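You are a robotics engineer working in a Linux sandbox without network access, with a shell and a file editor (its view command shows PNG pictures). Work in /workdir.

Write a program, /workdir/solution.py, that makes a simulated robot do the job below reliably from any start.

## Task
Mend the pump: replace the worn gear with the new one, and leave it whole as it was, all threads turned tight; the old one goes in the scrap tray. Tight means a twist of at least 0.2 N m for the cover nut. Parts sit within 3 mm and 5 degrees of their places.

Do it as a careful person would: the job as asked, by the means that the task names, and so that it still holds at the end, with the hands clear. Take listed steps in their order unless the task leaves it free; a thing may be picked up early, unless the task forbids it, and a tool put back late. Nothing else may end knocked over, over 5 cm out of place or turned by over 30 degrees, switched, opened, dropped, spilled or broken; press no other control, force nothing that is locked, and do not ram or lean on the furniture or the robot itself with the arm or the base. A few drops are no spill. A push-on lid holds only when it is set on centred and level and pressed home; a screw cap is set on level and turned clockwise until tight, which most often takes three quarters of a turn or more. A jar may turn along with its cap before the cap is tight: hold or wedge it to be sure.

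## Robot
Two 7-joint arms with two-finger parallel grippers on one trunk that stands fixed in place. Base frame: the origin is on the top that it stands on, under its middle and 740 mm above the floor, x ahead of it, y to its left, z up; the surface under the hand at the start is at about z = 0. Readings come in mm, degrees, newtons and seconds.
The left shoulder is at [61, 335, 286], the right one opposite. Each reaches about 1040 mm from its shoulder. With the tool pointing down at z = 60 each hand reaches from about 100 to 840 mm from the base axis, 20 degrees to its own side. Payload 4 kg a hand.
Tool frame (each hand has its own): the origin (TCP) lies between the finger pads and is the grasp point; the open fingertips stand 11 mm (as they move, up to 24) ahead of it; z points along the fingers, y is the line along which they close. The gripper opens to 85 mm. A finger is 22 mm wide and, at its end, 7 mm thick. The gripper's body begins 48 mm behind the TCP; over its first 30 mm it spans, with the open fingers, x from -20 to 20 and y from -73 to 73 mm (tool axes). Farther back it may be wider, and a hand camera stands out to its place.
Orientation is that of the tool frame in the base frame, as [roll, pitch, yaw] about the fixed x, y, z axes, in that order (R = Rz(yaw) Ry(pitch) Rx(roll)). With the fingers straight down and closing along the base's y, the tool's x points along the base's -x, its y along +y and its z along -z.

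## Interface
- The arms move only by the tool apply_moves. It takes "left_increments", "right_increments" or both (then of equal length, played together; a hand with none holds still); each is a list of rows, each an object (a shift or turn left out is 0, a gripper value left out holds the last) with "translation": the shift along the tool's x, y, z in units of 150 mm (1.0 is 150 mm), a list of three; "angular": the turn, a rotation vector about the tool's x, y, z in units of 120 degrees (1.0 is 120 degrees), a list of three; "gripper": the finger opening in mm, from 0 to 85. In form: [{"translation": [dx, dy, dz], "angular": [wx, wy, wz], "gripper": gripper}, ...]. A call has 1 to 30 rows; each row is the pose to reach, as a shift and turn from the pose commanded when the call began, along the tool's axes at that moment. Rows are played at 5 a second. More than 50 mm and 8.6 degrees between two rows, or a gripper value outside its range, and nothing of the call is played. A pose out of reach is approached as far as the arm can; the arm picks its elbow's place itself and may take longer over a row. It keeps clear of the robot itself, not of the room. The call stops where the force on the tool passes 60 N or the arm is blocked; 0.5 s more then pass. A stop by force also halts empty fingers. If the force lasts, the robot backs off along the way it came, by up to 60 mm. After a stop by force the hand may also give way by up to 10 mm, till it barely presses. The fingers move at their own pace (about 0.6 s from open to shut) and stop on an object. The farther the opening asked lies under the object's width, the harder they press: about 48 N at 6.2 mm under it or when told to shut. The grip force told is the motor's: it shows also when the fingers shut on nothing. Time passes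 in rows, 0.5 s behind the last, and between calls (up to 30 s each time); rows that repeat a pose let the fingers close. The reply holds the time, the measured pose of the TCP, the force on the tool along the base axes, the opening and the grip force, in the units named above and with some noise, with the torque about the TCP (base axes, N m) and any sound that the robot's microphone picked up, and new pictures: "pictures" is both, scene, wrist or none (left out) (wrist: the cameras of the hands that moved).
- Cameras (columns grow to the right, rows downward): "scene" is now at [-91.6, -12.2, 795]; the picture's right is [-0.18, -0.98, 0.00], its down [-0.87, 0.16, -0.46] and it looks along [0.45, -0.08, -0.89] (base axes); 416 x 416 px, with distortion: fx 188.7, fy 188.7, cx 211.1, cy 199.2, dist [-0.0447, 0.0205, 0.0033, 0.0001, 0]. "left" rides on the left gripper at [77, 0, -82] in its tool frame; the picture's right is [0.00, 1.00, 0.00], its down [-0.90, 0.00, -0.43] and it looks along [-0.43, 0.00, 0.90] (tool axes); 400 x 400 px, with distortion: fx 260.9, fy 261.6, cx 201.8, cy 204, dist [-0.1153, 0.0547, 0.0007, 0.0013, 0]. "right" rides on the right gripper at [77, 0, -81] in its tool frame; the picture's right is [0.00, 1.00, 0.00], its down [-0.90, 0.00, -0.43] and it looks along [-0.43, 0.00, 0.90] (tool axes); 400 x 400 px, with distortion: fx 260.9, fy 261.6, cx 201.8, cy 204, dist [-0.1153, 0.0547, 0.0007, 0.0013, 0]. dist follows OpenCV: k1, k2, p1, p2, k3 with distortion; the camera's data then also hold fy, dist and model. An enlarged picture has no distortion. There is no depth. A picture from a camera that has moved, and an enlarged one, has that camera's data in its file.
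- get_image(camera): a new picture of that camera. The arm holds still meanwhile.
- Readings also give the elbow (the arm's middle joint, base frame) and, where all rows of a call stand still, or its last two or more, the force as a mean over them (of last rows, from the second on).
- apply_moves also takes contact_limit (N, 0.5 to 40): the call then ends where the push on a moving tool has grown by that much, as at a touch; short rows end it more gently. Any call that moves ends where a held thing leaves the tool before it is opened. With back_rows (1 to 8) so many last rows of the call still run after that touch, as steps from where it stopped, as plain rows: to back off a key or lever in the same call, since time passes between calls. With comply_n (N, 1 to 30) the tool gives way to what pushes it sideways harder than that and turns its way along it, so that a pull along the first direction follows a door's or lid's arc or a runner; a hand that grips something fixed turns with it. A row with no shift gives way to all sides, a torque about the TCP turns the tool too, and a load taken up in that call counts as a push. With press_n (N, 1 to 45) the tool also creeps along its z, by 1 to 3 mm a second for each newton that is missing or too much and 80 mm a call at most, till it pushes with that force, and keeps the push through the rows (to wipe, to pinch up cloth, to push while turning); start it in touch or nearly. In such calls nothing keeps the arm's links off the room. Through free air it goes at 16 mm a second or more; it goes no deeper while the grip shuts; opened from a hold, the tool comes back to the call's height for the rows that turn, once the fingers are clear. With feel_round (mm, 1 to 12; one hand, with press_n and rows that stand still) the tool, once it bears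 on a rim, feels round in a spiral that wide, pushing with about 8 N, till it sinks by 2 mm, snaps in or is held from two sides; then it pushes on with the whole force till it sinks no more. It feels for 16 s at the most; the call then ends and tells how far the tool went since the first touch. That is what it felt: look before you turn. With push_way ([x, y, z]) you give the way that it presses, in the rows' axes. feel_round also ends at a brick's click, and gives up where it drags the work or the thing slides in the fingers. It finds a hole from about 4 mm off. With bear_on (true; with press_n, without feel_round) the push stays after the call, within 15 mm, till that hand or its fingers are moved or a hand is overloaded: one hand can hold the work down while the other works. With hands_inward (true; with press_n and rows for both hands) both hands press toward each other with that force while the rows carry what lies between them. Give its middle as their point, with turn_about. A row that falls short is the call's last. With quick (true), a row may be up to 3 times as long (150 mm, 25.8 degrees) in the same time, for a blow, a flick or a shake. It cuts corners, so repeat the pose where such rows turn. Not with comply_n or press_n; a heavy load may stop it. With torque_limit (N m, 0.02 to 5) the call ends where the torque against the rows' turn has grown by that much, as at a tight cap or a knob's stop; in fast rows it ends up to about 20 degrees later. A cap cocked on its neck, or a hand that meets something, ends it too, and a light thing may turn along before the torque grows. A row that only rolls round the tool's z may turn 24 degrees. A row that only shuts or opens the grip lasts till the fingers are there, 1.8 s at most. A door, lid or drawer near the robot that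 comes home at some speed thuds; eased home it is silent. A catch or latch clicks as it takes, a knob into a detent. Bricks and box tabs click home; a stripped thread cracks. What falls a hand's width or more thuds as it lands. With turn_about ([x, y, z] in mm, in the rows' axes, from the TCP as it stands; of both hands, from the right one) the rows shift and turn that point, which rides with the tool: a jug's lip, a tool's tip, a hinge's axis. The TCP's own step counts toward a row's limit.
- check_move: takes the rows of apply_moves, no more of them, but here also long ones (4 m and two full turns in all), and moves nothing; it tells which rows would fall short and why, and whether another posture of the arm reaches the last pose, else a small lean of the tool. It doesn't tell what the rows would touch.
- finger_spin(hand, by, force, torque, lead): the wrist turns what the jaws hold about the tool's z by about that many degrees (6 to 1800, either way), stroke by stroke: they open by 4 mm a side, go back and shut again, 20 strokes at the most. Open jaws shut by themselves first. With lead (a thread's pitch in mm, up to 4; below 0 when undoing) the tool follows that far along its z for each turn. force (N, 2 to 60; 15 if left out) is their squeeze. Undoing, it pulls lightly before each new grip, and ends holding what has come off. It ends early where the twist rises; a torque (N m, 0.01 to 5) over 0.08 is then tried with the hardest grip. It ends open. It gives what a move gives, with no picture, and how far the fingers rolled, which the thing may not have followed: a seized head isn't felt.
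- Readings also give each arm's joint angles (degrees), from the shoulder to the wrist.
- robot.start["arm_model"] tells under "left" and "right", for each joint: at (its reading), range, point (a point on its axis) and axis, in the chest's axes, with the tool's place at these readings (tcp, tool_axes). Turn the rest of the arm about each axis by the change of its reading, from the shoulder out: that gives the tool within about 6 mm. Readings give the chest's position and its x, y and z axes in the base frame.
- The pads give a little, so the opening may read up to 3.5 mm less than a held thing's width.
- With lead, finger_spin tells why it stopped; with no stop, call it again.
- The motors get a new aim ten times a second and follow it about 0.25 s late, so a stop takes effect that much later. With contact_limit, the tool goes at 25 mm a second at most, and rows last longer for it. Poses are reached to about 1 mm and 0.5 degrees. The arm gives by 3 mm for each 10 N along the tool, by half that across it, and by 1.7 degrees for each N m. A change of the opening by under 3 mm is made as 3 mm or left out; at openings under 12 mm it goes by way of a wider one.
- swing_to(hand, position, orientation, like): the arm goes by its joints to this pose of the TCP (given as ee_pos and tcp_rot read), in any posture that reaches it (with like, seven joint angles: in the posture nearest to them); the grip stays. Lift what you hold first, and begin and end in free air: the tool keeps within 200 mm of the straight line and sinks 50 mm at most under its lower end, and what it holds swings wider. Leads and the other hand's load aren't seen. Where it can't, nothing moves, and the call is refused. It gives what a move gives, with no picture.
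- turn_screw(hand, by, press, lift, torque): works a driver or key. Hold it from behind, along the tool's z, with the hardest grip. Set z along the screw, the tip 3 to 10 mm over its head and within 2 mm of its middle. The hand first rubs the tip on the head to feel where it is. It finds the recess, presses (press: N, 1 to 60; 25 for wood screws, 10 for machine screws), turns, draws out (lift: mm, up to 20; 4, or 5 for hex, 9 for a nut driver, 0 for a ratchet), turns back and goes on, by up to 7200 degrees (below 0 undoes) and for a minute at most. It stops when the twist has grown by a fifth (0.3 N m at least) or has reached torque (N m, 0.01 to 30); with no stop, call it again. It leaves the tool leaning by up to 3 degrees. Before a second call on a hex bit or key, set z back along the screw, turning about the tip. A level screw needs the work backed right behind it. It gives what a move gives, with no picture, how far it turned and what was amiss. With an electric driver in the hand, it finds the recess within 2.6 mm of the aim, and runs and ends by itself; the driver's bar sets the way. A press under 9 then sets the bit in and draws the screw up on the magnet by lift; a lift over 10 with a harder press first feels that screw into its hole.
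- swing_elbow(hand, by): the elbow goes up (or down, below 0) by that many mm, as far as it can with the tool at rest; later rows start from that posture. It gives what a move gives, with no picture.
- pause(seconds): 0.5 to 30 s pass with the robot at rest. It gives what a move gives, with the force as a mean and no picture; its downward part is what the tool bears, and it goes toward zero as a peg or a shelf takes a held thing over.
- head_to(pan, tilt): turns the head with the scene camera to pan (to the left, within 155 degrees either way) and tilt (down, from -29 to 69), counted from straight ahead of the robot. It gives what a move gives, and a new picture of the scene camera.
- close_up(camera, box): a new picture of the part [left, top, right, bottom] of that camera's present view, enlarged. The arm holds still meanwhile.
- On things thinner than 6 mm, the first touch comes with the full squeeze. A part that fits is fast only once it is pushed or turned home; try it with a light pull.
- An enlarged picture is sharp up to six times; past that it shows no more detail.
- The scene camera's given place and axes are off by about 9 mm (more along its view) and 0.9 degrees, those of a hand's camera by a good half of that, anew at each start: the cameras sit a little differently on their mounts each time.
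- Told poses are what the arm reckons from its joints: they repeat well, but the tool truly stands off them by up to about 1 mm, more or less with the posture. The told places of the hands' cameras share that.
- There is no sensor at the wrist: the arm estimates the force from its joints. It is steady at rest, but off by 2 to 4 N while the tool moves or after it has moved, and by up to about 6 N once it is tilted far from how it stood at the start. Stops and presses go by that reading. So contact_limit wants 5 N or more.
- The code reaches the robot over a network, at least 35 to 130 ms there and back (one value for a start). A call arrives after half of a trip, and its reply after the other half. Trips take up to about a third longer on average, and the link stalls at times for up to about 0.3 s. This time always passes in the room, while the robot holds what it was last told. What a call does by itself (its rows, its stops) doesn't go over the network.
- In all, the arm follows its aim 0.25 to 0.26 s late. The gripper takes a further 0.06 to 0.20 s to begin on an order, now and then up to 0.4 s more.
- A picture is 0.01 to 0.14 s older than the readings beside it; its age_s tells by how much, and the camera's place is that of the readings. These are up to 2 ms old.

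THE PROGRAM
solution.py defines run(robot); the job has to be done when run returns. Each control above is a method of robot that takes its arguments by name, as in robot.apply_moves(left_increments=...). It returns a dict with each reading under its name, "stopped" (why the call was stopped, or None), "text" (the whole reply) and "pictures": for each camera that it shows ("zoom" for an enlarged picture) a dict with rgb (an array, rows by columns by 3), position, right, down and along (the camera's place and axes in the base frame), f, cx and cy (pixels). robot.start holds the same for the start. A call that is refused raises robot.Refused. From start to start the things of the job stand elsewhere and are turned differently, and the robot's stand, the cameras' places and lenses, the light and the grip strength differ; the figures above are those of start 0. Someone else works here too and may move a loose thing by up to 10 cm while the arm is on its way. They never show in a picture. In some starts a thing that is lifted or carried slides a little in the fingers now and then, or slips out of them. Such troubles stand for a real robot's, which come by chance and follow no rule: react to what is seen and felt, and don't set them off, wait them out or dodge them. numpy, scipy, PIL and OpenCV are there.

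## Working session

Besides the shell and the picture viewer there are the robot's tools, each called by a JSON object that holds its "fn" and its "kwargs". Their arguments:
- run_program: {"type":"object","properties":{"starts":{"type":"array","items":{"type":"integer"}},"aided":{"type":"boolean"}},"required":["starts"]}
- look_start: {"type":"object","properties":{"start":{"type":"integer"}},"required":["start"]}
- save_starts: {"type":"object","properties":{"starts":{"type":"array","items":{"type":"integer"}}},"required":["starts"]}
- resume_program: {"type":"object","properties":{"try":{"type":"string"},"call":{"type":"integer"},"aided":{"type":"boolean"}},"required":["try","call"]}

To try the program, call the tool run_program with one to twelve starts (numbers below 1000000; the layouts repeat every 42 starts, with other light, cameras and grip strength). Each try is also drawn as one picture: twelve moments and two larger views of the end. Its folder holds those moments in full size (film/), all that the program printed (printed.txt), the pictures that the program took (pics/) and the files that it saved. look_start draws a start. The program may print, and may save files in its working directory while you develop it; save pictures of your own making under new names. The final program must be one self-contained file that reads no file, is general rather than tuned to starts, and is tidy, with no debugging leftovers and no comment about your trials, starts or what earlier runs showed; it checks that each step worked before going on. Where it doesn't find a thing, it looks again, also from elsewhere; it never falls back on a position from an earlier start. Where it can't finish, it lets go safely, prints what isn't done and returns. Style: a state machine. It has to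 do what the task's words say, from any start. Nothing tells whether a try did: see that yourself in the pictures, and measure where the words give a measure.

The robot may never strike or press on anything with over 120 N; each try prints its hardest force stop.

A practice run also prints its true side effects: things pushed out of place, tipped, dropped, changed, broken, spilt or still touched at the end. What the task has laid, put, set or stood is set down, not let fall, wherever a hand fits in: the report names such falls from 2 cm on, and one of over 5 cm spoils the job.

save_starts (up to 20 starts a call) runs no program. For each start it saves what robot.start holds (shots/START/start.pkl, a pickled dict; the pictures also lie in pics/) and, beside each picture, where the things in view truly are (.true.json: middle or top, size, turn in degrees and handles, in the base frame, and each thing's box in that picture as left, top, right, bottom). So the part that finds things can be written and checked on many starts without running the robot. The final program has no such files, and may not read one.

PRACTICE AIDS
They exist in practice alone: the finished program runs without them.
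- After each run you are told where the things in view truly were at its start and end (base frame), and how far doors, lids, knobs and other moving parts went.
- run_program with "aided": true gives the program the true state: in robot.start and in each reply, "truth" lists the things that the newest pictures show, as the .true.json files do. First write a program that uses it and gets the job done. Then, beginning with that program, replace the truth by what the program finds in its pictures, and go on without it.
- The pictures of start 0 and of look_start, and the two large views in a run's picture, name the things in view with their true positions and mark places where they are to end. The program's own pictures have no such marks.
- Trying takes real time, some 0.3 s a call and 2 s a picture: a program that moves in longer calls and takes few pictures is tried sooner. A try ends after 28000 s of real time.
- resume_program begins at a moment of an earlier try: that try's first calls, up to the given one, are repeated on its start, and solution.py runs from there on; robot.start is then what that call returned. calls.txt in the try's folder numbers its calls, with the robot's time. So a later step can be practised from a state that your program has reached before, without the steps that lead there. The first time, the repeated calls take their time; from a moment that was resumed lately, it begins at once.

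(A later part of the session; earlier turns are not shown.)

```bash
cd /workdir; cat src/e_arm.py src/f_parts.py
```

```text
# ---------------------------------------------------------------------------
# The robot
# ---------------------------------------------------------------------------

FINGERS_DOWN = turn(x=180)
UPPER_ARM, FOREARM = 421.0, 314.0
WRIST_SPAN = (252.0, 722.0)
MOST_TWIST, MOST_WRIST_BEND = 160.0, 110.0
ROW_STEP, ROW_TURN, ROW_ROLL, MOST_ROWS = 36.0, 7.5, 23.5, 30
TRAVEL_HEIGHTS = (0.0, 160.0, 220.0, 300.0, 390.0)


class Setback(Exception):
    """A step did not come out as it should."""


class Link:
    """Passes calls to the robot and keeps its newest readings."""

    def __init__(self, robot):
        self.robot, self.start, self.readings = robot, robot.start, dict(robot.start)

    def call(self, name, **arguments):
        try:
            reply = getattr(self.robot, name)(**arguments)
        except self.robot.Refused as refusal:
            raise Setback(f"{name} was refused: {refusal}") from refusal
        self.readings.update(reply)
        return reply


def between(start, goal, share):
    pose = start @ turn(*(share * turn_of(inverse(start) @ goal)))
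    pose[:3, 3] += share * (spot(goal) - spot(start))
    return pose


def rows_between(start, goal, step=ROW_STEP):
    return max(norm(spot(goal) - spot(start)) / step, norm(turn_of(inverse(start) @ goal)) / ROW_TURN)


def line(start, goal, step=ROW_STEP):
    count = int(np.ceil(rows_between(start, goal, step) - 1e-6))
    return [between(start, goal, (k + 1) / count) for k in range(count)]


def raised(pose, height):
    return shift(z=max(0.0, height - pose[2, 3])) @ pose


def lean_of(pose):
    return 180.0 - tilt_of(pose)


def strain_of(pose):
    """The cost of the hand's lean."""
    return lean_of(pose) + 3 * max(0.0, lean_of(pose) - 48)


class Arm:
    """One arm: where it can go, how it gets there, and what it holds."""

    def __init__(self, link, side):
        self.link, self.side = link, side
        self.outward = 1.0 if side == "left" else -1.0
        first, second = link.start["arm_model"][side]["point"][:2]
        self.shoulder = np.add([*first[:2], second[2]], link.start["chest position"])
        self.aim = self.pose
        self.held, self.hold, self.held_width = None, np.eye(4), 0.0

    def reading(self, name):
        return self.link.readings[f"{self.side}_{name}"]

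    @property
    def pose(self):
        pose = shift(*self.reading("ee_pos"))
        pose[:3, :3] = Rotation.from_euler("xyz", self.reading("tcp_rot"), degrees=True).as_matrix()
        return pose

    @property
    def gap(self):
        return float(self.reading("finger_gap"))

    def polar(self, pose):
        """The wrist's radius and azimuth, the TCP's height, the hand's twist and its two leans."""
        out = place(pose, [0, 0, -WRIST_BEHIND_TOOL]) - self.shoulder
        seen_along = turn(z=-bearing(out)) @ pose
        lean = turn_onto(-UP, seen_along[:3, 2])
        twist = yaw_of(inverse(lean) @ seen_along)
        return np.array([norm(out[:2]), bearing(out), pose[2, 3], twist, *turn_of(lean)[:2]])

    def from_polar(self, radius, azimuth, height, twist, lean_x=0.0, lean_y=0.0):
        pose = (shift(*self.shoulder) @ turn(z=azimuth) @ shift(radius) @ turn(lean_x, lean_y)
                @ turn(z=twist) @ FINGERS_DOWN @ shift(z=WRIST_BEHIND_TOOL))
        pose[2, 3] = height
        return pose

    def twist(self):
        """The present twist, counted the way that the last joint is wound."""
        wound = -self.outward * self.reading("joint angles")[6]
        return wound + wrap(self.polar(self.aim)[3] - wound)

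    def is_wound_up(self):
        """Whether the first joint faces away from the wrist, which soon brings it to its end."""
        return abs(wrap(self.reading("joint angles")[0] + self.outward * self.polar(self.aim)[1])) > 100

    def unwind(self):
        """Changes to the plain posture, with the elbow up, for the hand's present pose."""
        _, azimuth, _, twist, _, _ = self.polar(self.aim)
        self.link.call("swing_to", hand=self.side, position=self.reading("ee_pos"), orientation=self.reading("tcp_rot"),
                       like=[-self.outward * azimuth, 20, 0, 80, 0, 80, -self.outward * twist])
        self.aim = self.pose
        self.mind_load(None)

    def in_reach(self, pose):
        out = place(pose, [0, 0, -WRIST_BEHIND_TOOL]) - self.shoulder
        span = norm(out)
        if not WRIST_SPAN[0] < span < WRIST_SPAN[1]:
            return False
        droop = np.degrees(np.arccos((span ** 2 + FOREARM ** 2 - UPPER_ARM ** 2) / (2 * span * FOREARM)))
        forearm = (turn(z=bearing(out)) @ turn(y=angle_between(out, UP) + droop))[:3, 2]
        return angle_between(forearm, pose[:3, 2]) < MOST_WRIST_BEND and abs(self.polar(pose)[3]) < MOST_TWIST

    def effort(self, pose):
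        """A measure of how long the way to a pose is and how awkward the pose."""
        radius, _, _, twist, _, _ = self.polar(pose)
        stretch = max(0.0, 290 - radius, radius - 660)
        return (0.1 * norm(spot(pose) - spot(self.aim)) + 0.2 * abs(twist - self.twist())
                + 0.5 * max(0.0, abs(twist) - 110) + 0.3 * stretch + strain_of(pose))

    def is_clear(self, pose, gap, obstacles, margin, load=()):
        solids = [solid.moved(pose) for solid in [*hand_shape(round(gap)).solids, *load]]
        return all(solid.low[2] > margin and all(solid.clears(other, margin) for other in obstacles)
                   for solid in solids)

    def arc(self, start, goal):
        """Poses from start to goal that go round the shoulder."""
        first, last = self.polar(start), self.polar(goal)
        first[3] = self.twist()

        def poses(count):
            return [self.from_polar(*values) for values in np.linspace(first, last, count + 1)]

        rough = poses(8)
        return poses(int(np.ceil(8 * max(map(rows_between, rough, rough[1:])) + 1e-6)))[1:]

    def route(self, goal, gap, obstacles):
        """The lowest clear way to the goal, or None."""
        load = self.held.kind.body.solids_at(self.hold) if self.held else ()
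        gap = self.gap if self.held else max(gap, self.gap)
        for height in TRAVEL_HEIGHTS:
            start, end = raised(self.aim, height), raised(goal, height)
            poses = self.arc(start, end) + line(end, goal)
            if all(self.is_clear(pose, gap, obstacles, 8.0, load) for pose in poses[::-1]):
                return line(self.aim, start) + poses
        return None

    def rows(self, poses, gap=None):
        rows, last = [], np.zeros(3)
        for pose in poses:
            step = inverse(self.aim) @ pose
            short = turn_of(step)
            long = short * (1 - 360 / max(norm(short), 1e-9))
            last = min((short, long), key=lambda way: norm(way - last))
            rows.append({"translation": (spot(step) / 150).tolist(), "angular": (last / 120).tolist()})
            if gap is not None:
                rows[-1]["gripper"] = float(gap)
        return {f"{self.side}_increments": rows}

    def can_follow(self, poses):
        few = poses[::-int(np.ceil(len(poses) / MOST_ROWS))][::-1]
        return f"{self.side} hand would fall short" not in self.link.call("check_move", **self.rows(few))

    def play(self, poses, gap=None, **limits):
        """Plays poses as rows; tells why they were cut short, or None."""
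        for first in range(0, len(poses), MOST_ROWS):
            some = poses[first:first + MOST_ROWS]
            reply = self.link.call("apply_moves", **self.rows(some, gap), **limits)
            why = reply["stopped"] or ("out of reach" if "out of reach" in reply["text"] else None)
            self.aim = self.pose if why or "press_n" in limits else some[-1]
            self.mind_load(why)
            if why:
                return why
        return None

    def mind_load(self, why):
        part = self.held
        if part:
            part.pose = self.pose @ self.hold
            if self.gap < self.held_width - 5 or "left the tool" in (why or ""):
                self.held, part.sure = None, False
                raise Setback(f"the {part.kind.name} left the fingers")

    def travel(self, poses, gap=None):
        """Moves through free air."""
        why = self.play(poses or [self.aim], gap)
        if why:
            raise Setback(f"the {self.side} arm fell short: {why}")
        far_off = norm(spot(self.pose) - spot(self.aim)) > 3
        self.aim = between(self.aim, self.pose, 1.0 if far_off else 0.3)

    def slide(self, goal, gap=None):
        self.travel(line(self.aim, goal), gap)

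    def feel_to(self, goal, force):
        """Goes straight toward the goal till it touches; tells how far it stayed short."""
        start = self.aim
        way = spot(goal) - spot(start)
        why = self.play(line(start, goal, 6.0), contact_limit=force)
        share = (spot(self.pose) - spot(start)) @ way / max(way @ way, 1e-6)
        if why and "row's line" in why:
            self.aim = between(start, goal, share)
        return (1 - share) * norm(way)

    def rolled(self, angle, rise=0.0):
        """Poses that turn the hand about its own axis, anticlockwise from above, while it rises."""
        count = max(1, int(np.ceil(abs(angle) / ROW_ROLL)))
        return [self.aim @ shift(z=-rise * k / count) @ turn(z=-angle * k / count) for k in range(1, count + 1)]

    def set_gap(self, gap):
        self.play([self.aim], gap)

    def grip(self, width):
        self.set_gap(0)
        if not width - 4.5 < self.gap < width + 3:
            raise Setback(f"the fingers shut at {self.gap:.0f} mm, not at {width:.0f} mm")

    def take_hold(self, part, width):
        self.grip(width)
        self.held, self.hold, self.held_width = part, inverse(self.pose) @ part.pose, width

    def let_go(self, gap):
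        self.held = None
        self.set_gap(gap)


class Camera:
    """The scene camera, or the one on an arm's hand."""

    def __init__(self, link, arm=None):
        self.link, self.arm = link, arm
        self.name = arm.side if arm else "scene"
        self.correction, self.colours = np.eye(4), []
        if arm:
            self.mount = inverse(arm.pose) @ told_pose(link.start["pictures"][arm.side])
            self.calibrated = False

    def view_of(self, picture):
        told, fingers = told_pose(picture), []
        if self.arm:
            told[:3, 3] = place(self.arm.pose, spot(self.mount))
            fingers = hand_shape(round(self.arm.gap)).solids_at(self.arm.pose)[:FINGER_SOLIDS]
        return View(picture, told, self.correction, 3.0 if self.arm else 25.0, np.median(self.colours, 0), fingers)

    def shoot(self):
        picture = self.link.call("get_image", camera=self.name)["pictures"][self.name]
        self.colours.append(table_colour_in(picture["rgb"]))
        return self.view_of(picture)

    def close_up(self, view, point, radius):
        """An enlarged picture round a point of the present view."""
        size = view.lens.size.min()
        half = int(np.clip(radius * view.pixels_per_mm(point), size / 12, size / 2))
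        left, top = np.clip(view.project(point) - half, 0, size - 2 * half).astype(int).tolist()
        reply = self.link.call("close_up", camera=self.name, box=[left, top, left + 2 * half, top + 2 * half])
        return self.view_of(reply["pictures"]["zoom"])


# ---------------------------------------------------------------------------
# The loose things and the ways to grasp them
# ---------------------------------------------------------------------------

@dataclass(frozen=True)
class Grip:
    """A place to hold a thing: its height in the thing's frame, its width, the opening to come with."""
    height: float
    width: float
    opening: float
    aside: float = 0.0                  # how far off the thing's axis it lies
    spin: float = 0.0                   # how far the fingers' line is turned from the thing's y


@dataclass(frozen=True)
class Kind:
    name: str
    shape: Shape
    body: Shape                         # a simpler solid, for silhouettes and clearances
    tint: Optional[Callable]
    radius: float
    symmetry: float                     # it looks the same after a turn by this angle
    straight: Optional[Grip] = None     # from above its top; the height is the TCP's
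    waists: tuple = ()                  # grips that may come from any side
    seats: tuple = ()                   # the poses at which it may sit on the pump
    rests: tuple = (0,)                 # the tilts at which it may be let go on the table
    room: tuple = (45, 45)              # half the table that it wants when set aside
    slack: float = 0.6                  # how far its edges may lie from those of its shape

    @property
    def is_round(self):
        return self.symmetry < 180


def gear_kind(name, tint):
    return Kind(name, GEAR, TOOTHLESS_GEAR, tint, 26, TOOTH_ANGLE, Grip(51, 12, 30), (Grip(18.7, 35, 58),),
                seats=tuple(shift(x, 0, GEAR_SEAT) for x in POCKETS), rests=(0, 43, 90, 123, 180), room=(50, 50))


NEW_GEAR, WORN_GEAR = gear_kind("new gear", brass), gear_kind("worn gear", rust)
DRIVE_GEAR = gear_kind("drive gear", None)
COVER_NUT = Kind("cover nut", NUT, NUT, brass, 20, 15, Grip(30, 26.5, 44),
                 (Grip(21.7, 26.5, 50), Grip(4, 14.6, 40)), rests=(0, 71, 90, 180),
                 seats=tuple(shift(x, 0, z) for x in STUDS for z in (NUT_SEAT, THREAD_START)))
PUMP_COVER = Kind("cover", COVER, COVER, None, 66, 180, Grip(32.5, 28, 50),
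                  (Grip(4.5, 52, 74, aside=44), Grip(17, 28, 50), Grip(17, 58, 80, spin=90)),
                  seats=(shift(z=HOUSING_TOP),), rests=(0, 60, 72, 180), room=(76, 52), slack=0.95)
SCRAP_TRAY = Kind("scrap tray", TRAY, TRAY, scarlet, 88, 180, slack=2.2)


class Part:
    """A loose thing: where it was last known to be, and whether that is still to be trusted."""

    def __init__(self, kind):
        self.kind, self.pose, self.sure = kind, None, False
        self.strangers, self.failed_grasps = np.zeros((0, 3)), []

    def seen_at(self, pose):
        """Takes, of the poses that look like this one, the one turned least from the last."""
        spin = 0.0 if self.pose is None else yaw_of(inverse(self.pose) @ pose)
        self.pose, self.sure = pose @ turn(z=wrap(spin, self.kind.symmetry) - spin), True

    @property
    def middle(self):
        return self.kind.body.corners_at(self.pose).mean(0)

    def risk(self, move):
        """The added cost of a grasp that comes near unknown things, or that has failed before."""
        points = np.concatenate([place(inverse(move.touch @ shift(z=-back)), self.strangers) for back in (0, 20, 40)])
        near = sum(solid.holds(points, 5.0).sum() for solid in hand_shape(round(move.gap)).solids)
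        failures = sum(rows_between(move.touch, tool, 3.0) < 3 for tool in self.failed_grasps)
        return min(400.0, 8.0 * near) + 120.0 * failures


@dataclass
class Move:
    """The hand goes through the air to hover, and from there straight to touch."""
    cost: float
    arm: Arm
    hover: np.ndarray
    touch: np.ndarray
    gap: float
    grip: Optional[Grip] = None


HOVER, MOST_LEAN = 80.0, 61.0
PITCHES = (0, *(sign * pitch for pitch in range(12, 61, 8) for sign in (1, -1)))


def grasp(arm, tool, grip, cost=0.0):
    return Move(cost + arm.effort(tool), arm, tool @ shift(z=-HOVER), tool, grip.opening, grip)


def straight_grasps(arm, part, heading=None):
    """Grasps along the thing's axis; with a heading, the nearer to it or its opposite the better."""
    kind = part.kind
    if tilt_of(part.pose) > 50:
        return []
    first = TOOTH_ANGLE / 2 if kind.symmetry == TOOTH_ANGLE else 0.0
    tools = [part.pose @ shift(z=kind.straight.height) @ turn(z=spin) @ FINGERS_DOWN
             for spin in np.arange(first, 360, kind.symmetry)]
    return [grasp(arm, tool, kind.straight, 0 if heading is None else 3 * abs(wrap(yaw_of(tool) - heading, 180)))
            for tool in tools]


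def tool_for_tilt(hold, tilt):
    """The tool's turn, as upright as can be, that gives a held thing this tilt."""
    axis = (FINGERS_DOWN @ hold)[:3, 2]
    wanted = (turn(z=bearing(axis)) @ turn(y=tilt))[:3, 2]
    return turn_onto(axis, wanted) @ FINGERS_DOWN


def rests_in_reach(kind, hold, width):
    """The tilts at which a held thing can be set down with the hand off the table, as (tilt, tool)."""
    for tilt in kind.rests:
        tool = standing_on(0, kind, tool_for_tilt(hold, tilt) @ hold) @ inverse(hold)
        if lean_of(tool) <= MOST_LEAN and hand_shape(round(width)).corners_at(tool)[:, 2].min() > 1.5:
            yield tilt, tool


def pinches(part, grip):
    """Upright frames of the tool at the places of a grip where the fingers' line is nearly level."""
    spins = grip.spin + np.array([0, 180])
    if part.kind.is_round:
        spins = np.arange(0, 180, 18) + bearing(part.pose[2, :3]) * (10 < tilt_of(part.pose) < 170)
    for spin, sign in itertools.product(spins, (1, -1)):
        frame = part.pose @ turn(z=spin) @ shift(grip.aside, 0, grip.height)
        closing = sign * frame[:3, 1]
        if abs(closing[2]) < 0.35:
            level = turn(z=bearing(closing) + 90) @ FINGERS_DOWN
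            yield shift(*spot(frame)) @ turn_onto(level[:3, 1], closing) @ level


def waist_grasps(arm, part, to_right=True):
    """Grasps across the thing from any side; the more upright it can then be set, the better."""
    kind, body, moves = part.kind, part.kind.body.solids_at(part.pose), []
    for grip in kind.waists:
        hand, pads = hand_shape(round(grip.width)), hand_shape(round(grip.width) + 2).solids[:2]
        for pinch, pitch, depth, aside in itertools.product(pinches(part, grip), PITCHES, (10, 6, 2), (0, 7, -7)):
            tool = pinch @ turn(y=pitch) @ shift(aside, 0, depth - fingertips(grip.width))
            if (hand.corners_at(tool)[:, 2].min() < 1.5 or not arm.in_reach(tool)
                    or not all(pad.moved(tool).clears(solid, 0.0) for pad in pads for solid in body)):
                continue
            rest = next(rests_in_reach(kind, inverse(tool) @ part.pose, grip.width), None)
            if rest:
                righting = 2 * rest[0] + strain_of(rest[1]) if to_right else 0
                moves.append(grasp(arm, tool, grip, righting + 4 * (10 - depth) + 2 * abs(aside)))
    return moves
```

```bash
cd /workdir; sed -n 1,330p src/g_cell.py
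```

```text
# ---------------------------------------------------------------------------
# The bench: what is known of it, and the skills of looking, taking and putting
# ---------------------------------------------------------------------------

REST_HEIGHT, ELBOW_ROOM, SIDE_ROOM = 400.0, 260.0, 85.0
POOR_FIT, GOOD_FIT, SURE_FIT = 0.45, 0.55, 0.7
TOUCH, PUSH = 7.0, 12.0
OVER_PUMP, LOW_LEVEL = 104.0, 15.0


def distance_to_segment(point, a, b):
    point, a, b = point[:2], a[:2], b[:2]
    return norm(a + (b - a) * np.clip((point - a) @ (b - a) / ((b - a) @ (b - a)), 0, 1) - point)


class Bench:
    def __init__(self, robot):
        self.link = Link(robot)
        self.arms = [Arm(self.link, "left"), Arm(self.link, "right")]
        self.scene = Camera(self.link)
        self.cameras = {arm: Camera(self.link, arm) for arm in self.arms}
        self.worker, self.pump, self.leaflet = self.arms[1], None, None
        self.nuts = [Part(COVER_NUT), Part(COVER_NUT)]
        self.cover, self.tray = Part(PUMP_COVER), Part(SCRAP_TRAY)
        self.new_gear, self.worn_gear, self.drive_gear = Part(NEW_GEAR), Part(WORN_GEAR), Part(DRIVE_GEAR)
        self.parts = [*self.nuts, self.cover, self.tray, self.new_gear, self.worn_gear, self.drive_gear]
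        self.posts = [Solid.prism(circle(48, *arm.shoulder[:2], 8), 0, 340) for arm in self.arms]
        self.posts.append(Solid.prism(circle(45, corners=8), 0, 400))
        self.free_ys = [point[1] for arm in self.arms for point in (arm.shoulder, spot(arm.pose))]

    # What stands where

    def other(self, arm):
        return self.arms[1 - self.arms.index(arm)]

    def holder(self, part):
        return next((arm for arm in self.arms if arm.held is part), None)

    def part_solids(self, *without):
        return [solid for part in self.parts if part.pose is not None and part not in without
                for solid in part.kind.body.solids_at(part.pose)]

    def leaflet_solids(self):
        if self.leaflet is None:
            return []
        return [solid for ahead in (0, -30) for solid in LEAFLET.solids_at(self.leaflet @ shift(y=ahead))]

    def solids(self, *without):
        pump = [] if self.pump is None else PUMP.solids_at(self.pump)
        return pump + self.posts + self.leaflet_solids() + self.part_solids(*without)

    def obstacles(self, *without):
        """All that the hands keep off. Far beside where they or any thing have been, there may be a wall."""
        right, left = min(self.free_ys) - SIDE_ROOM, max(self.free_ys) + SIDE_ROOM
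        walls = [Solid.prism(rectangle(-2000, 2000, *ys), 0, 2000) for ys in ((-2000, right), (left, 2000))]
        return self.solids(*without, *(arm.held for arm in self.arms)) + walls

    # Moving

    def rise(self, arm, height):
        top = raised(arm.aim, height)
        if top[2, 3] > arm.aim[2, 3]:
            arm.play(line(arm.aim, top))

    def rest(self, arm, room=lambda pose: 0.0, least=-1.0):
        """Puts the hand high before its shoulder, or farther out if that gives more room than the least."""
        obstacles = self.obstacles()
        poses = [arm.from_polar(radius, arm.outward * azimuth, REST_HEIGHT, 0)
                 for azimuth in range(-10, 91, 10) for radius in (300, 380, 460)]
        goal = max((pose for pose in poses if arm.is_clear(pose, 85, obstacles, 8.0)), key=room, default=poses[0])
        if room(goal) > least:
            high = raised(arm.aim, REST_HEIGHT)
            arm.travel(arm.route(goal, arm.gap, obstacles) or line(arm.aim, high) + arm.arc(high, goal))

    def unwind(self, arm):
        """Gets an arm out of a wound-up posture, high above the bench; tells whether it did."""
        if not arm.is_wound_up():
            return False
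        self.rise(arm, REST_HEIGHT - 50)
        arm.unwind()
        return not arm.is_wound_up()

    def make_room(self, arm, target):
        """Takes the other hand out of this arm's way to a pose."""
        other, ends = self.other(arm), [spot(target), place(target, [0, 0, -WRIST_BEHIND_TOOL])]

        def room(pose):
            return min(ELBOW_ROOM, *(distance_to_segment(spot(pose), arm.shoulder, end) for end in ends))

        self.rest(other, room, room(other.aim) + 30 if other.aim[2, 3] > REST_HEIGHT - 30 else -1.0)

    def begin(self, moves, *touched):
        """Goes to the hover pose of the cheapest move that can be made, and gives it; or None."""
        around, beside, refusals = self.obstacles(), self.obstacles(*touched), 0
        for move in sorted(moves, key=lambda move: move.cost):
            arm, last_leg = move.arm, line(move.hover, move.touch, 12.0)
            if not (arm.in_reach(move.hover) and arm.in_reach(move.touch)
                    and all(arm.is_clear(pose, move.gap, beside, 1.0) for pose in last_leg[::-1])
                    and arm.is_clear(move.hover, move.gap, around, 8.0)):
                continue
            route = arm.route(move.hover, move.gap, around)
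            if route is None:
                continue
            self.make_room(arm, move.touch)
            if arm.can_follow(route + [move.hover, move.touch]):
                arm.travel(route, None if arm.held else move.gap)
                return move
            if self.unwind(arm):
                return self.begin(moves, *touched)
            refusals += 1
            if refusals > 30:
                break
        return None

    def back_off(self, arm, distance=HOVER):
        arm.slide(arm.aim @ shift(z=-distance))

    # Looking

    def look_moves(self, arm, point, radius, distance, unlike=(), twists=range(-150, 151, 30)):
        """Poses from which the hand's camera has a ball round the point in view."""
        mount, room = self.cameras[arm].mount, float(np.clip(0.66 - radius / distance, 0.05, 0.42))
        azimuth, hiding = bearing(point - arm.shoulder), self.posts + self.leaflet_solids()
        hiding += [] if self.pump is None or self.over_pump(point) else PUMP.solids_at(self.pump)
        rays = [(0, -room), (room, -0.8 * room), (-room, -0.8 * room)]
        if radius < 50 and not arm.held:
            rays.append((0, 0))
        moves = []
        for twist, lean, (x, y) in itertools.product(twists, (0, 15, -15, 30, -30, -45), rays):
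            facing = turn(z=azimuth) @ turn(y=lean) @ turn(z=twist) @ FINGERS_DOWN
            ray = (facing @ mount)[:3, :3] @ [x, y, 1] / norm([x, y, 1])
            eye, slant = point - distance * ray, angle_between(-ray, UP)
            if (slant < 55 and all(angle_between(ray, point - view.eye) > 30 for view in unlike)
                    and not any(solid.hides(point[None], eye, skin=-8.0)[0] for solid in hiding)):
                tool = shift(*(eye - place(facing, spot(mount)))) @ facing
                cost = arm.effort(tool) + 0.6 * slant + 60 * (arm is not self.worker)
                moves.append(Move(cost, arm, tool, tool, 85))
        return moves

    def look_at(self, point, radius, unlike=(), arms=None):
        """Brings a hand's camera over a point; gives the camera and its view."""
        arms = arms or [arm for arm in self.arms if not self.other(arm).held]
        for distance in (170 + 1.1 * radius, 260 + 1.1 * radius):
            move = self.begin([move for arm in arms for move in self.look_moves(arm, point, radius, distance, unlike)])
            if move:
                camera = self.cameras[move.arm]
                if not camera.calibrated:
                    self.calibrate(move.arm)
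                    return self.look_at(point, radius, unlike, [move.arm])
                return camera, camera.shoot()
        raise Setback("no hand can look at the place")

    def over_pump(self, point):
        x, y, _ = place(inverse(self.pump), point)
        return PLATE[0, 0] - 12 < x < PLATE[2, 0] + 12 and PLATE[0, 1] - 12 < y < PLATE[2, 1] + 12

    def calibrate(self, arm):
        """Finds how the hand's camera sits on its mount, and the pump's pose, from views all round it."""
        camera, middle = self.cameras[arm], place(self.pump, [0, -10, 25])
        camera.calibrated, views, poses = True, [], []
        shape, on_pump = Shape(1).add(PUMP, np.eye(4)), [part for part in self.parts if self.is_seated(part)]
        for part in on_pump:
            shape.add(part.kind.shape, inverse(self.pump) @ part.pose)
        sense = -1 if arm.twist() > 0 else 1
        for twist, distance in ((-120, 270), (0, 230), (120, 270)):
            twists = sense * twist + np.array([0, -25, 25])
            if not self.begin(self.look_moves(arm, middle, 105, distance, views[-1:], twists)
                              + self.look_moves(arm, middle, 105, distance + 70, views[-1:], twists)):
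                continue
            view = camera.close_up(camera.shoot(), middle, 135)
            pose, share = find_afloat(shape, view, self.pump)
            if share > SURE_FIT:
                views.append(view)
                poses.append(pose)
        if len(views) < 2:
            camera.calibrated = arm is not self.worker
            raise Setback("the pump is not to be seen well from two sides")
        numbers = mounting(views, poses)
        camera.correction = nudge(numbers[:6])
        if arm is self.worker:
            self.move_pump(flat_pose(*numbers[6:]))

    def move_pump(self, pose):
        """Takes a better pose for the pump, and for the parts that sit on it."""
        for part in self.parts:
            if self.is_seated(part):
                part.pose = pose @ inverse(self.pump) @ part.pose
        self.pump = pose

    def is_seated(self, part):
        return (part.sure and not self.holder(part) and self.over_pump(part.middle)
                and part.pose[2, 3] > 20 and tilt_of(part.pose) < 5)

    def refit_pump(self, view):
        pose, share = fit_pose(PUMP, [view], self.pump, on_table(2, 1), FINE_REACHES, self.part_solids())
        if share > GOOD_FIT:
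            self.move_pump(pose)

    def best_fit(self, part, views, seeds, spread, reaches):
        """The best pose refined from the seeds, with its merit from 0 to 1."""
        kind, others = part.kind, self.solids(part)
        spins = (0, 12, -12) if kind.symmetry == TOOTH_ANGLE else (0,)
        reaches = np.maximum(reaches, kind.slack)
        fits = [fit_pose(kind.shape, views, seed @ turn(z=spin), spread, reaches, others)
                for seed in seeds for spin in spins]
        return max(((pose, share * coloured(kind, views, pose, others)) for pose, share in fits
                    if self.has_room(kind, pose)), key=merit_of, default=(None, 0.0))

    def has_room(self, kind, pose, play=3.5):
        """Whether a thing could be at a pose without sticking in the table or the pump."""
        for seat in kind.seats:
            x, y, z = spot(inverse(self.pump @ seat) @ pose)
            if np.hypot(x, y) < 15 and z > -play and tilt_of(pose) < 60:
                return True
        pump = PUMP.solids_at(self.pump)
        return all(solid.low[2] > -play and all(solid.clears(other, -play) for other in pump)
                   for solid in kind.body.solids_at(pose))

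    def check(self, arm, part):
        """Looks whether a thing is where it is thought to be, and corrects its pose."""
        camera = self.cameras[arm]
        view = camera.shoot()
        if self.over_pump(part.middle):
            self.refit_pump(view)
        view = camera.close_up(view, part.middle, 1.35 * part.kind.radius)
        seed, spread = part.pose, [3, 3, 0.5, 1, 1, 6]
        if tilt_of(seed) < 1.5:
            seed, spread = flat_pose(*seed[:2, 3], yaw_of(seed), seed[2, 3]), on_table(3, 6)
        pose, merit = self.best_fit(part, [view], [seed], spread, COARSE_REACHES[1:])
        part.sure = merit > GOOD_FIT
        if part.sure:
            part.pose = pose
        return part.sure

    def check_hold(self, arm):
        """Measures how the held thing sits in the fingers."""
        camera, part = self.cameras[arm], arm.held
        view = camera.shoot()
        self.refit_pump(view)
        view = camera.close_up(view, part.middle, part.kind.radius + 12)
        pose, merit = self.best_fit(part, [view], [part.pose], [1.5, 1.5, 1, 2, 2, 4], FINE_REACHES)
        if merit < SURE_FIT:
            slid = [arm.pose @ shift(x, 0, z) @ turn(y=pitch) @ arm.hold
                    for x, z, pitch in itertools.product((-4, 0, 4), (0, 5, 10), (-8, 0, 8))]
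            pose, merit = max((pose, merit), self.best_fit(part, [view], slid, [3, 3, 3, 5, 5, 6], FINE_REACHES),
                              key=merit_of)
        if merit < POOR_FIT:
            raise Setback(f"the {part.kind.name} is not seen well in the fingers")
        part.pose, arm.hold = pose, inverse(arm.pose) @ pose

    # Finding

    def scene_views(self):
        """Enlarged pictures of the bench, with the head turned this way and that."""
        for pan in (0, 50, -50):
            self.link.call("head_to", pan=pan, tilt=62)
            view = self.scene.shoot()
            for point in ([230, 190, 0], [230, -190, 0], [620, -190, 0], [620, 190, 0], [200, -520, 0], [200, 520, 0]):
                point = np.array(point, float)
                if view.lens.shows(view.project(point)):
                    yield self.scene.close_up(view, point, 300)

    def search_views(self, part):
        """Views in which a thing may be, the likeliest first."""
        def hand_view(point, radius):
            try:
                level = HOUSING_TOP if self.over_pump(point) else LOW_LEVEL
                yield self.look_at(np.array([*point[:2], level]), radius)[1]
            except Setback:
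                return

        if part.pose is not None:
            yield from hand_view(part.middle, 70)
        for arm in self.arms:
            self.rest(arm)
        yield from itertools.islice(self.scene_views(), 6)
        for point in (spot(self.pump), *(arm.shoulder * [1, k, 0] + [x, 0, 0] for arm in self.arms
                                         for x, k in ((110, 0.55), (200, 1.0), (420, 0.5)))):
            yield from hand_view(point, 170)
        yield from self.scene_views()

    def sightings(self, part, view):
        """Points at which the thing seems to be in a view."""
        kind = part.kind
        if kind is PUMP_COVER:
            middle = view.on_level(view.lens.size * [0.5, 0.4], 0)
            reach = min(0.5 * view.lens.size[0] / view.pixels_per_mm(middle), 260)
            poses = [flat_pose(*middle[:2], yaw) for yaw in range(0, 180, 6)]
            found = sweep(COVER, view, poses, reach, max(4.0, reach / 40))
            points = [spot(pose) + 10 * UP for score, pose in found if score > 0.2 and not self.over_pump(spot(pose))]
            return points + [place(self.pump, [0, 0, 60])] * bool(view.sees(spot(self.pump)[None], [])[0])
        return [point for point, _ in self.blobs_of(part, view)]

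    def blobs_of(self, part, view):
        least, most = (1500, 40000) if part.kind is SCRAP_TRAY else (130, 3200)
        known = [solid for other in (*self.nuts, self.new_gear) if other is not part and other.sure
                 for solid in other.kind.body.solids_at(other.pose)]
        if part.pose is None and self.pump is not None:
            known += PUMP.solids_at(self.pump) + COVER.solids_at(self.cover.pose)
        found = blobs(view, part.kind.tint, LOW_LEVEL, least, most, known + self.leaflet_solids()[:1])
        return [(self.likeliest_point(view, point), mask) for point, mask in found]

    def likeliest_point(self, view, point):
        """The point of the same ray at the pump's height if that is over the pump, else the point itself."""
        high = view.on_level(view.project(point), HOUSING_TOP)
        return high if self.pump is not None and self.over_pump(high) else point

    def measure(self, part, point):
        """Finds a thing's pose near a point from two sides; tells whether it is there."""
        kind, wide_views, views = part.kind, [], []
        self.free_ys += [point[1] - kind.radius, point[1] + kind.radius]
        for _ in range(2):
            camera, view = self.look_at(point, kind.radius + 25, views)
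            if kind.tint:
                point = min(self.sightings(part, view), default=None,
                            key=lambda seen: norm(view.project(seen) - view.project(point)))
                if point is None:
                    return False
            wide_views.append(view)
            views.append(camera.close_up(view, point, 1.4 * kind.radius + 10))
        pose, merit = self.pose_in(part, views, point)
        if merit > GOOD_FIT:
            part.seen_at(pose)
            part.strangers = strangers(wide_views, part.middle, kind.radius, self.solids())
        return merit > GOOD_FIT

    def seeds(self, part, views, point):
        """Lists of poses from which to fit a thing that is seen near a point, the likeliest first."""
```

```bash
cd /workdir; sed -n 330,600p src/g_cell.py
```

```text
        """Lists of poses from which to fit a thing that is seen near a point, the likeliest first."""
        kind = part.kind
        for poses in ([self.pump @ seat for seat in kind.seats], [] if part.pose is None else [part.pose]):
            yield [pose for pose in poses if norm((spot(pose) - point)[:2]) < 60]
        if kind.is_round:
            found = [self.blobs_of(part, view) for view in views]
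            if all(found):
                masks = [min(some, key=lambda blob: norm(blob[0] - point))[1] for some in found]
                poses = lying_poses(kind, views, masks)
                yield poses
                yield [shift(*(depth * view.ray(view.project(point)))) @ pose
                       for pose in poses for view in views for depth in (-9, 9)]
        elif kind is PUMP_COVER:
            levels = (0, HOUSING_TOP, STUD_TOP - 6) if self.over_pump(point) else (0,)
            yield resting_poses(kind, views[0], point, levels, [turn(), turn(x=180)], 3)
            leanings = [turn(x=roll) for roll in range(22, 180, 22)] + [turn(y=pitch) for pitch in (15, 30, 150, 165)]
            yield resting_poses(kind, views[0], point, levels[:2], leanings, 1)
        else:
            yield resting_poses(kind, views[0], point, (0,), [turn()], 3)

    def pose_in(self, part, views, point):
        """The pose of a thing that may lie any way, from two views of it, with its merit."""
        best, spread = (None, 0.0), on_table(5, 5) if part is self.tray else [4, 4, 3, 6, 6, 10]
        for seeds in self.seeds(part, views, point):
            best = max(best, self.best_fit(part, views, seeds, spread, COARSE_REACHES), key=merit_of)
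            if merit_of(best) > SURE_FIT:
                break
        pose, merit = best
        if merit > GOOD_FIT and tilt_of(pose) < 6 and abs(pose[2, 3]) < 3:
            standing = self.best_fit(part, views, [flat_pose(*pose[:2, 3], yaw_of(pose))], on_table(2, 4), FINE_REACHES)
            if merit_of(standing) > max(GOOD_FIT, merit - 0.2):
                return standing
        return best

    def locate(self, part):
        """Makes sure where a thing is, searching wider and wider."""
        if part.sure:
            return
        tried, expected = [], spot(self.pump) if part.pose is None else part.middle
        for view in self.search_views(part):
            for point in sorted(self.sightings(part, view), key=lambda point: norm(point - expected))[:3]:
                if sum(norm(point - other) < 30 for other in tried) < 2:
                    tried.append(point)
                    try:
                        if self.measure(part, point):
                            return
                    except Setback:
                        continue
        raise Setback(f"the {part.kind.name} is not to be found")

    def free_spot(self, part, arms):
        """A bare place on the table near the pump that these arms can reach from above."""
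        x, y = part.kind.room
        room, obstacles = Solid.prism(rectangle(-x, x, -y, y), 0, 100), self.obstacles(part)

        def cost(pose):
            radii = [norm((spot(pose) - arm.shoulder)[:2]) for arm in arms]
            return (norm(spot(pose) - spot(self.pump)) + 0.5 * norm(spot(pose) - part.middle)
                    + sum(2 * max(0.0, 320 - radius, radius - 600) for radius in radii))

        def usable(pose):
            hands = [pose @ shift(z=35) @ turn(z=yaw) @ FINGERS_DOWN for yaw in (0, 180)]
            return all(room.moved(pose).clears(other, 0) for other in obstacles) and all(
                any(arm.in_reach(hand) and arm.is_clear(hand, 60, obstacles, 8.0) for hand in hands) for arm in arms)

        spots = filter(usable, sorted((self.pump @ shift(*point) for point in grid(330, 330, 15)), key=cost))
        spots, corners = list(itertools.islice(spots, 150)), grid(x, y, 4)
        for _ in range(8):
            if not spots:
                break
            _, view = self.look_at(spot(spots[0]), np.hypot(x, y) + 10)
            solids, unevenness = self.solids(), clutter(view)
            for k, pose in enumerate(list(spots)):
                points = place(pose, corners)
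                seen = view.sees(points, solids)
                if seen.mean() > (0.6 if k == 0 else 0.9):
                    if sample(unevenness, view.project(points[seen])).max() < 1:
                        return pose
                elif k > 0:
                    continue
                spots = [other for other in spots if other is not pose]
        raise Setback(f"there is no free place for the {part.kind.name}")

    # Taking and putting

    def take(self, part, moves):
        """Takes a thing by the best of these grasps and lifts it; gives the arm, or None if none will do."""
        move = self.begin([replace(move, cost=move.cost + part.risk(move)) for move in moves], part)
        if move is None:
            return None
        arm, before = move.arm, part.pose
        if not self.cameras[arm].calibrated:
            self.calibrate(arm)
            return self.take(part, moves)
        if not self.check(arm, part):
            raise Setback(f"the {part.kind.name} is no longer where it was")
        waist = [0, 0, move.grip.height]
        touch = shift(*(place(part.pose, waist) - place(before, waist))) @ move.touch
        part.sure = False
        part.failed_grasps.append(touch)
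        arm.slide(touch @ shift(z=-45))
        if arm.feel_to(touch, PUSH) > 3.5:
            raise Setback(f"the fingers met something on the way to the {part.kind.name}")
        arm.take_hold(part, move.grip.width)
        self.lift(arm)
        part.failed_grasps = []
        return arm

    def lift(self, arm):
        """Draws the held thing up, gently for as long as it may still be caught."""
        seated = self.over_pump(arm.held.middle)
        if seated and arm.feel_to(shift(z=32) @ arm.aim, 25) > 4:
            raise Setback(f"the {arm.held.kind.name} does not come off")
        arm.slide(shift(z=max(5.0, (OVER_PUMP if seated else 55) - arm.held.pose[2, 3])) @ arm.aim)

    def carry_over(self, arm, tools, point, level, height):
        """Carries the held thing over a point, turned as the best of these (cost, tool) pairs turns it."""
        kind, moves = arm.held.kind, []
        for cost, tool in tools:
            pose = standing_on(level, kind, tool @ arm.hold)
            touch = shift(*(point - kind.body.corners_at(pose).mean(0))[:2]) @ pose @ inverse(arm.hold)
            moves.append(Move(cost + arm.effort(touch), arm, shift(z=height) @ touch, touch, arm.held_width + 18))
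        return self.begin(moves)

    def lower(self, move):
        """Lowers the held thing till it bears, lets go and backs off."""
        arm, part, below = move.arm, move.arm.held, shift(z=-8) @ move.touch
        arm.slide(shift(z=25) @ move.touch)
        if arm.feel_to(below, TOUCH) > 12 and arm.feel_to(below, PUSH) > 24:
            raise Setback(f"the {part.kind.name} met something on its way down")
        arm.let_go(move.gap)
        part.pose, part.sure = move.touch @ arm.hold, False
        self.back_off(arm)

    def set_down(self, arm, pose):
        """Sets the held thing on a free spot, as upright as the grasp allows."""
        part, tools = arm.held, []
        for tilt, tool in rests_in_reach(part.kind, arm.hold, arm.held_width):
            square = turn(z=yaw_of(pose) - yaw_of(tool @ arm.hold)) @ tool
            tools += [(3 * tilt + 4 * abs(wrap(yaw, 180)) * (not part.kind.is_round), turn(z=yaw) @ square)
                      for yaw in range(0, 360, 20)]
        move = self.carry_over(arm, tools, spot(pose), 0, 55)
        if move is None:
            raise Setback(f"the {part.kind.name} cannot be brought to the free place")
        self.lower(move)
        if tilt_of(part.pose) < 5:
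            self.check(arm, part)

    def grasps(self, arm, part, to_right=True):
        heading = yaw_of(self.pump) if self.is_seated(part) else None
        straight = [move for move in straight_grasps(arm, part, heading) if arm.in_reach(move.touch)]
        waist = [] if self.is_seated(part) else waist_grasps(arm, part, to_right)
        for move in waist:
            move.cost += 100
        return straight + waist

    def set_aside(self, part, receiver):
        """Brings a thing to a free spot that the receiving arm reaches."""
        arm = self.holder(part)
        if arm:
            return self.set_down(arm, self.free_spot(part, {arm, receiver}))
        self.locate(part)
        for arm in (self.worker, self.other(self.worker)):
            if self.grasps(arm, part):
                pose = self.free_spot(part, {arm, receiver})
                if self.take(part, self.grasps(arm, part)):
                    return self.set_down(arm, pose)
        part.sure = False
        raise Setback(f"no hand can take the {part.kind.name}")

    def put_in_tray(self, arm):
        """Sets the held thing into the tray; tells whether this arm gets there."""
        for _ in range(3):
            self.locate(self.tray)
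            way = spot(self.tray.pose) - arm.shoulder
            tools = [(0, turn(z=bearing(way)) @ turn(y=lean) @ turn(z=twist) @ FINGERS_DOWN)
                     for lean in range(-40, 41, 8) for twist in range(-150, 151, 30)]
            move = self.carry_over(arm, tools, spot(self.tray.pose), TRAY_FLOOR, 42)
            if move is None:
                return False
            before = spot(self.tray.pose)
            if self.check(arm, self.tray) and norm(spot(self.tray.pose) - before) < 8:
                self.lower(move)
                return True
        raise Setback("the tray does not stay where it is seen")

    def tray_holds_something(self):
        camera, view = self.look_at(self.tray.middle, self.tray.kind.radius)
        if not self.check(camera.arm, self.tray):
            raise Setback("the tray is no longer where it was")
        floor = place(self.tray.pose, grid(*np.subtract(TRAY_INSIDE, 6), 2) + (TRAY_FLOOR + 3) * UP)
        floor = floor[view.sees(floor, TRAY.solids_at(self.tray.pose)[1:])]
        return 4 * (1 - sample(scarlet(view), view.project(floor))).sum() > 300

    def is_in_tray(self, part):
        x, y, z = place(inverse(self.tray.pose), part.middle)
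        return abs(x) < TRAY_INSIDE[0] and abs(y) < TRAY_INSIDE[1] and z < TRAY_RIM

    # Fitting

    def sits_at(self, part, seat, height_play=2.5, side_play=5.0):
        x, y, z = spot(inverse(self.pump @ seat) @ part.pose)
        return part.sure and np.hypot(x, y) < side_play and -5 < z < height_play and tilt_of(part.pose) < 5

    def recheck(self, part):
        camera, _ = self.look_at(part.middle, part.kind.radius + 25)
        return self.check(camera.arm, part)

    def insert(self, arm, seat, entry):
        """Puts the held part down to its seat on the pump; it first meets the pump at the entry's height."""
        part, along = arm.held, yaw_of(self.pump)

        def tools():
            return [self.pump @ seat @ turn(z=spin) @ inverse(arm.hold)
                    for spin in np.arange(0, 360, part.kind.symmetry)]

        def above(tool, height):
            return shift(z=height - seat[2, 3]) @ tool

        def cost(tool):
            reversed_cover = part is self.cover and abs(wrap(yaw_of(tool @ arm.hold) - along)) > 90
            return arm.effort(tool) + 3 * abs(wrap(yaw_of(tool) - along, 180)) + 500 * reversed_cover

        if not self.begin([Move(cost(tool), arm, above(tool, OVER_PUMP), tool, part.kind.straight.opening)
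                           for tool in tools()]):
            raise Setback(f"the {part.kind.name} cannot be brought over the pump")
        for _ in range(3):
            self.check_hold(arm)
            tool = min(tools(), key=lambda tool: norm(turn_of(inverse(arm.aim) @ tool)))
            aligned = above(tool, OVER_PUMP - 8)
            arm.travel(line(arm.aim, aligned) + line(aligned, above(tool, entry + 6)))
            if self.push_home(arm, tool):
                arm.let_go(part.kind.straight.opening)
                part.pose = tool @ arm.hold
                self.back_off(arm)
                part.sure = self.check(arm, part) and self.sits_at(part, seat, side_play=2.0)
                return
            self.lift(arm)
        raise Setback(f"the {part.kind.name} does not go home")

    def push_home(self, arm, tool):
        def home():
            return arm.pose[2, 3] < tool[2, 3] + 3.5

        def down():
            return (-arm.aim[2, :3]).tolist()

        arm.feel_to(shift(z=-7) @ tool, PUSH)
        if not home() and arm.held.kind.symmetry == TOOTH_ANGLE:
            part = arm.held.pose
            rocking = [part @ turn(z=angle) @ inverse(part) @ arm.aim for angle in
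                       (2, 4, 6, 8, 10, 5, 0, -2, -4, -6, -8, -10, -5, 0)]
            arm.play(rocking, press_n=6, push_way=down())
        if not home():
            arm.play([arm.aim] * 2, press_n=10, feel_round=3, push_way=down())
        return home()
```

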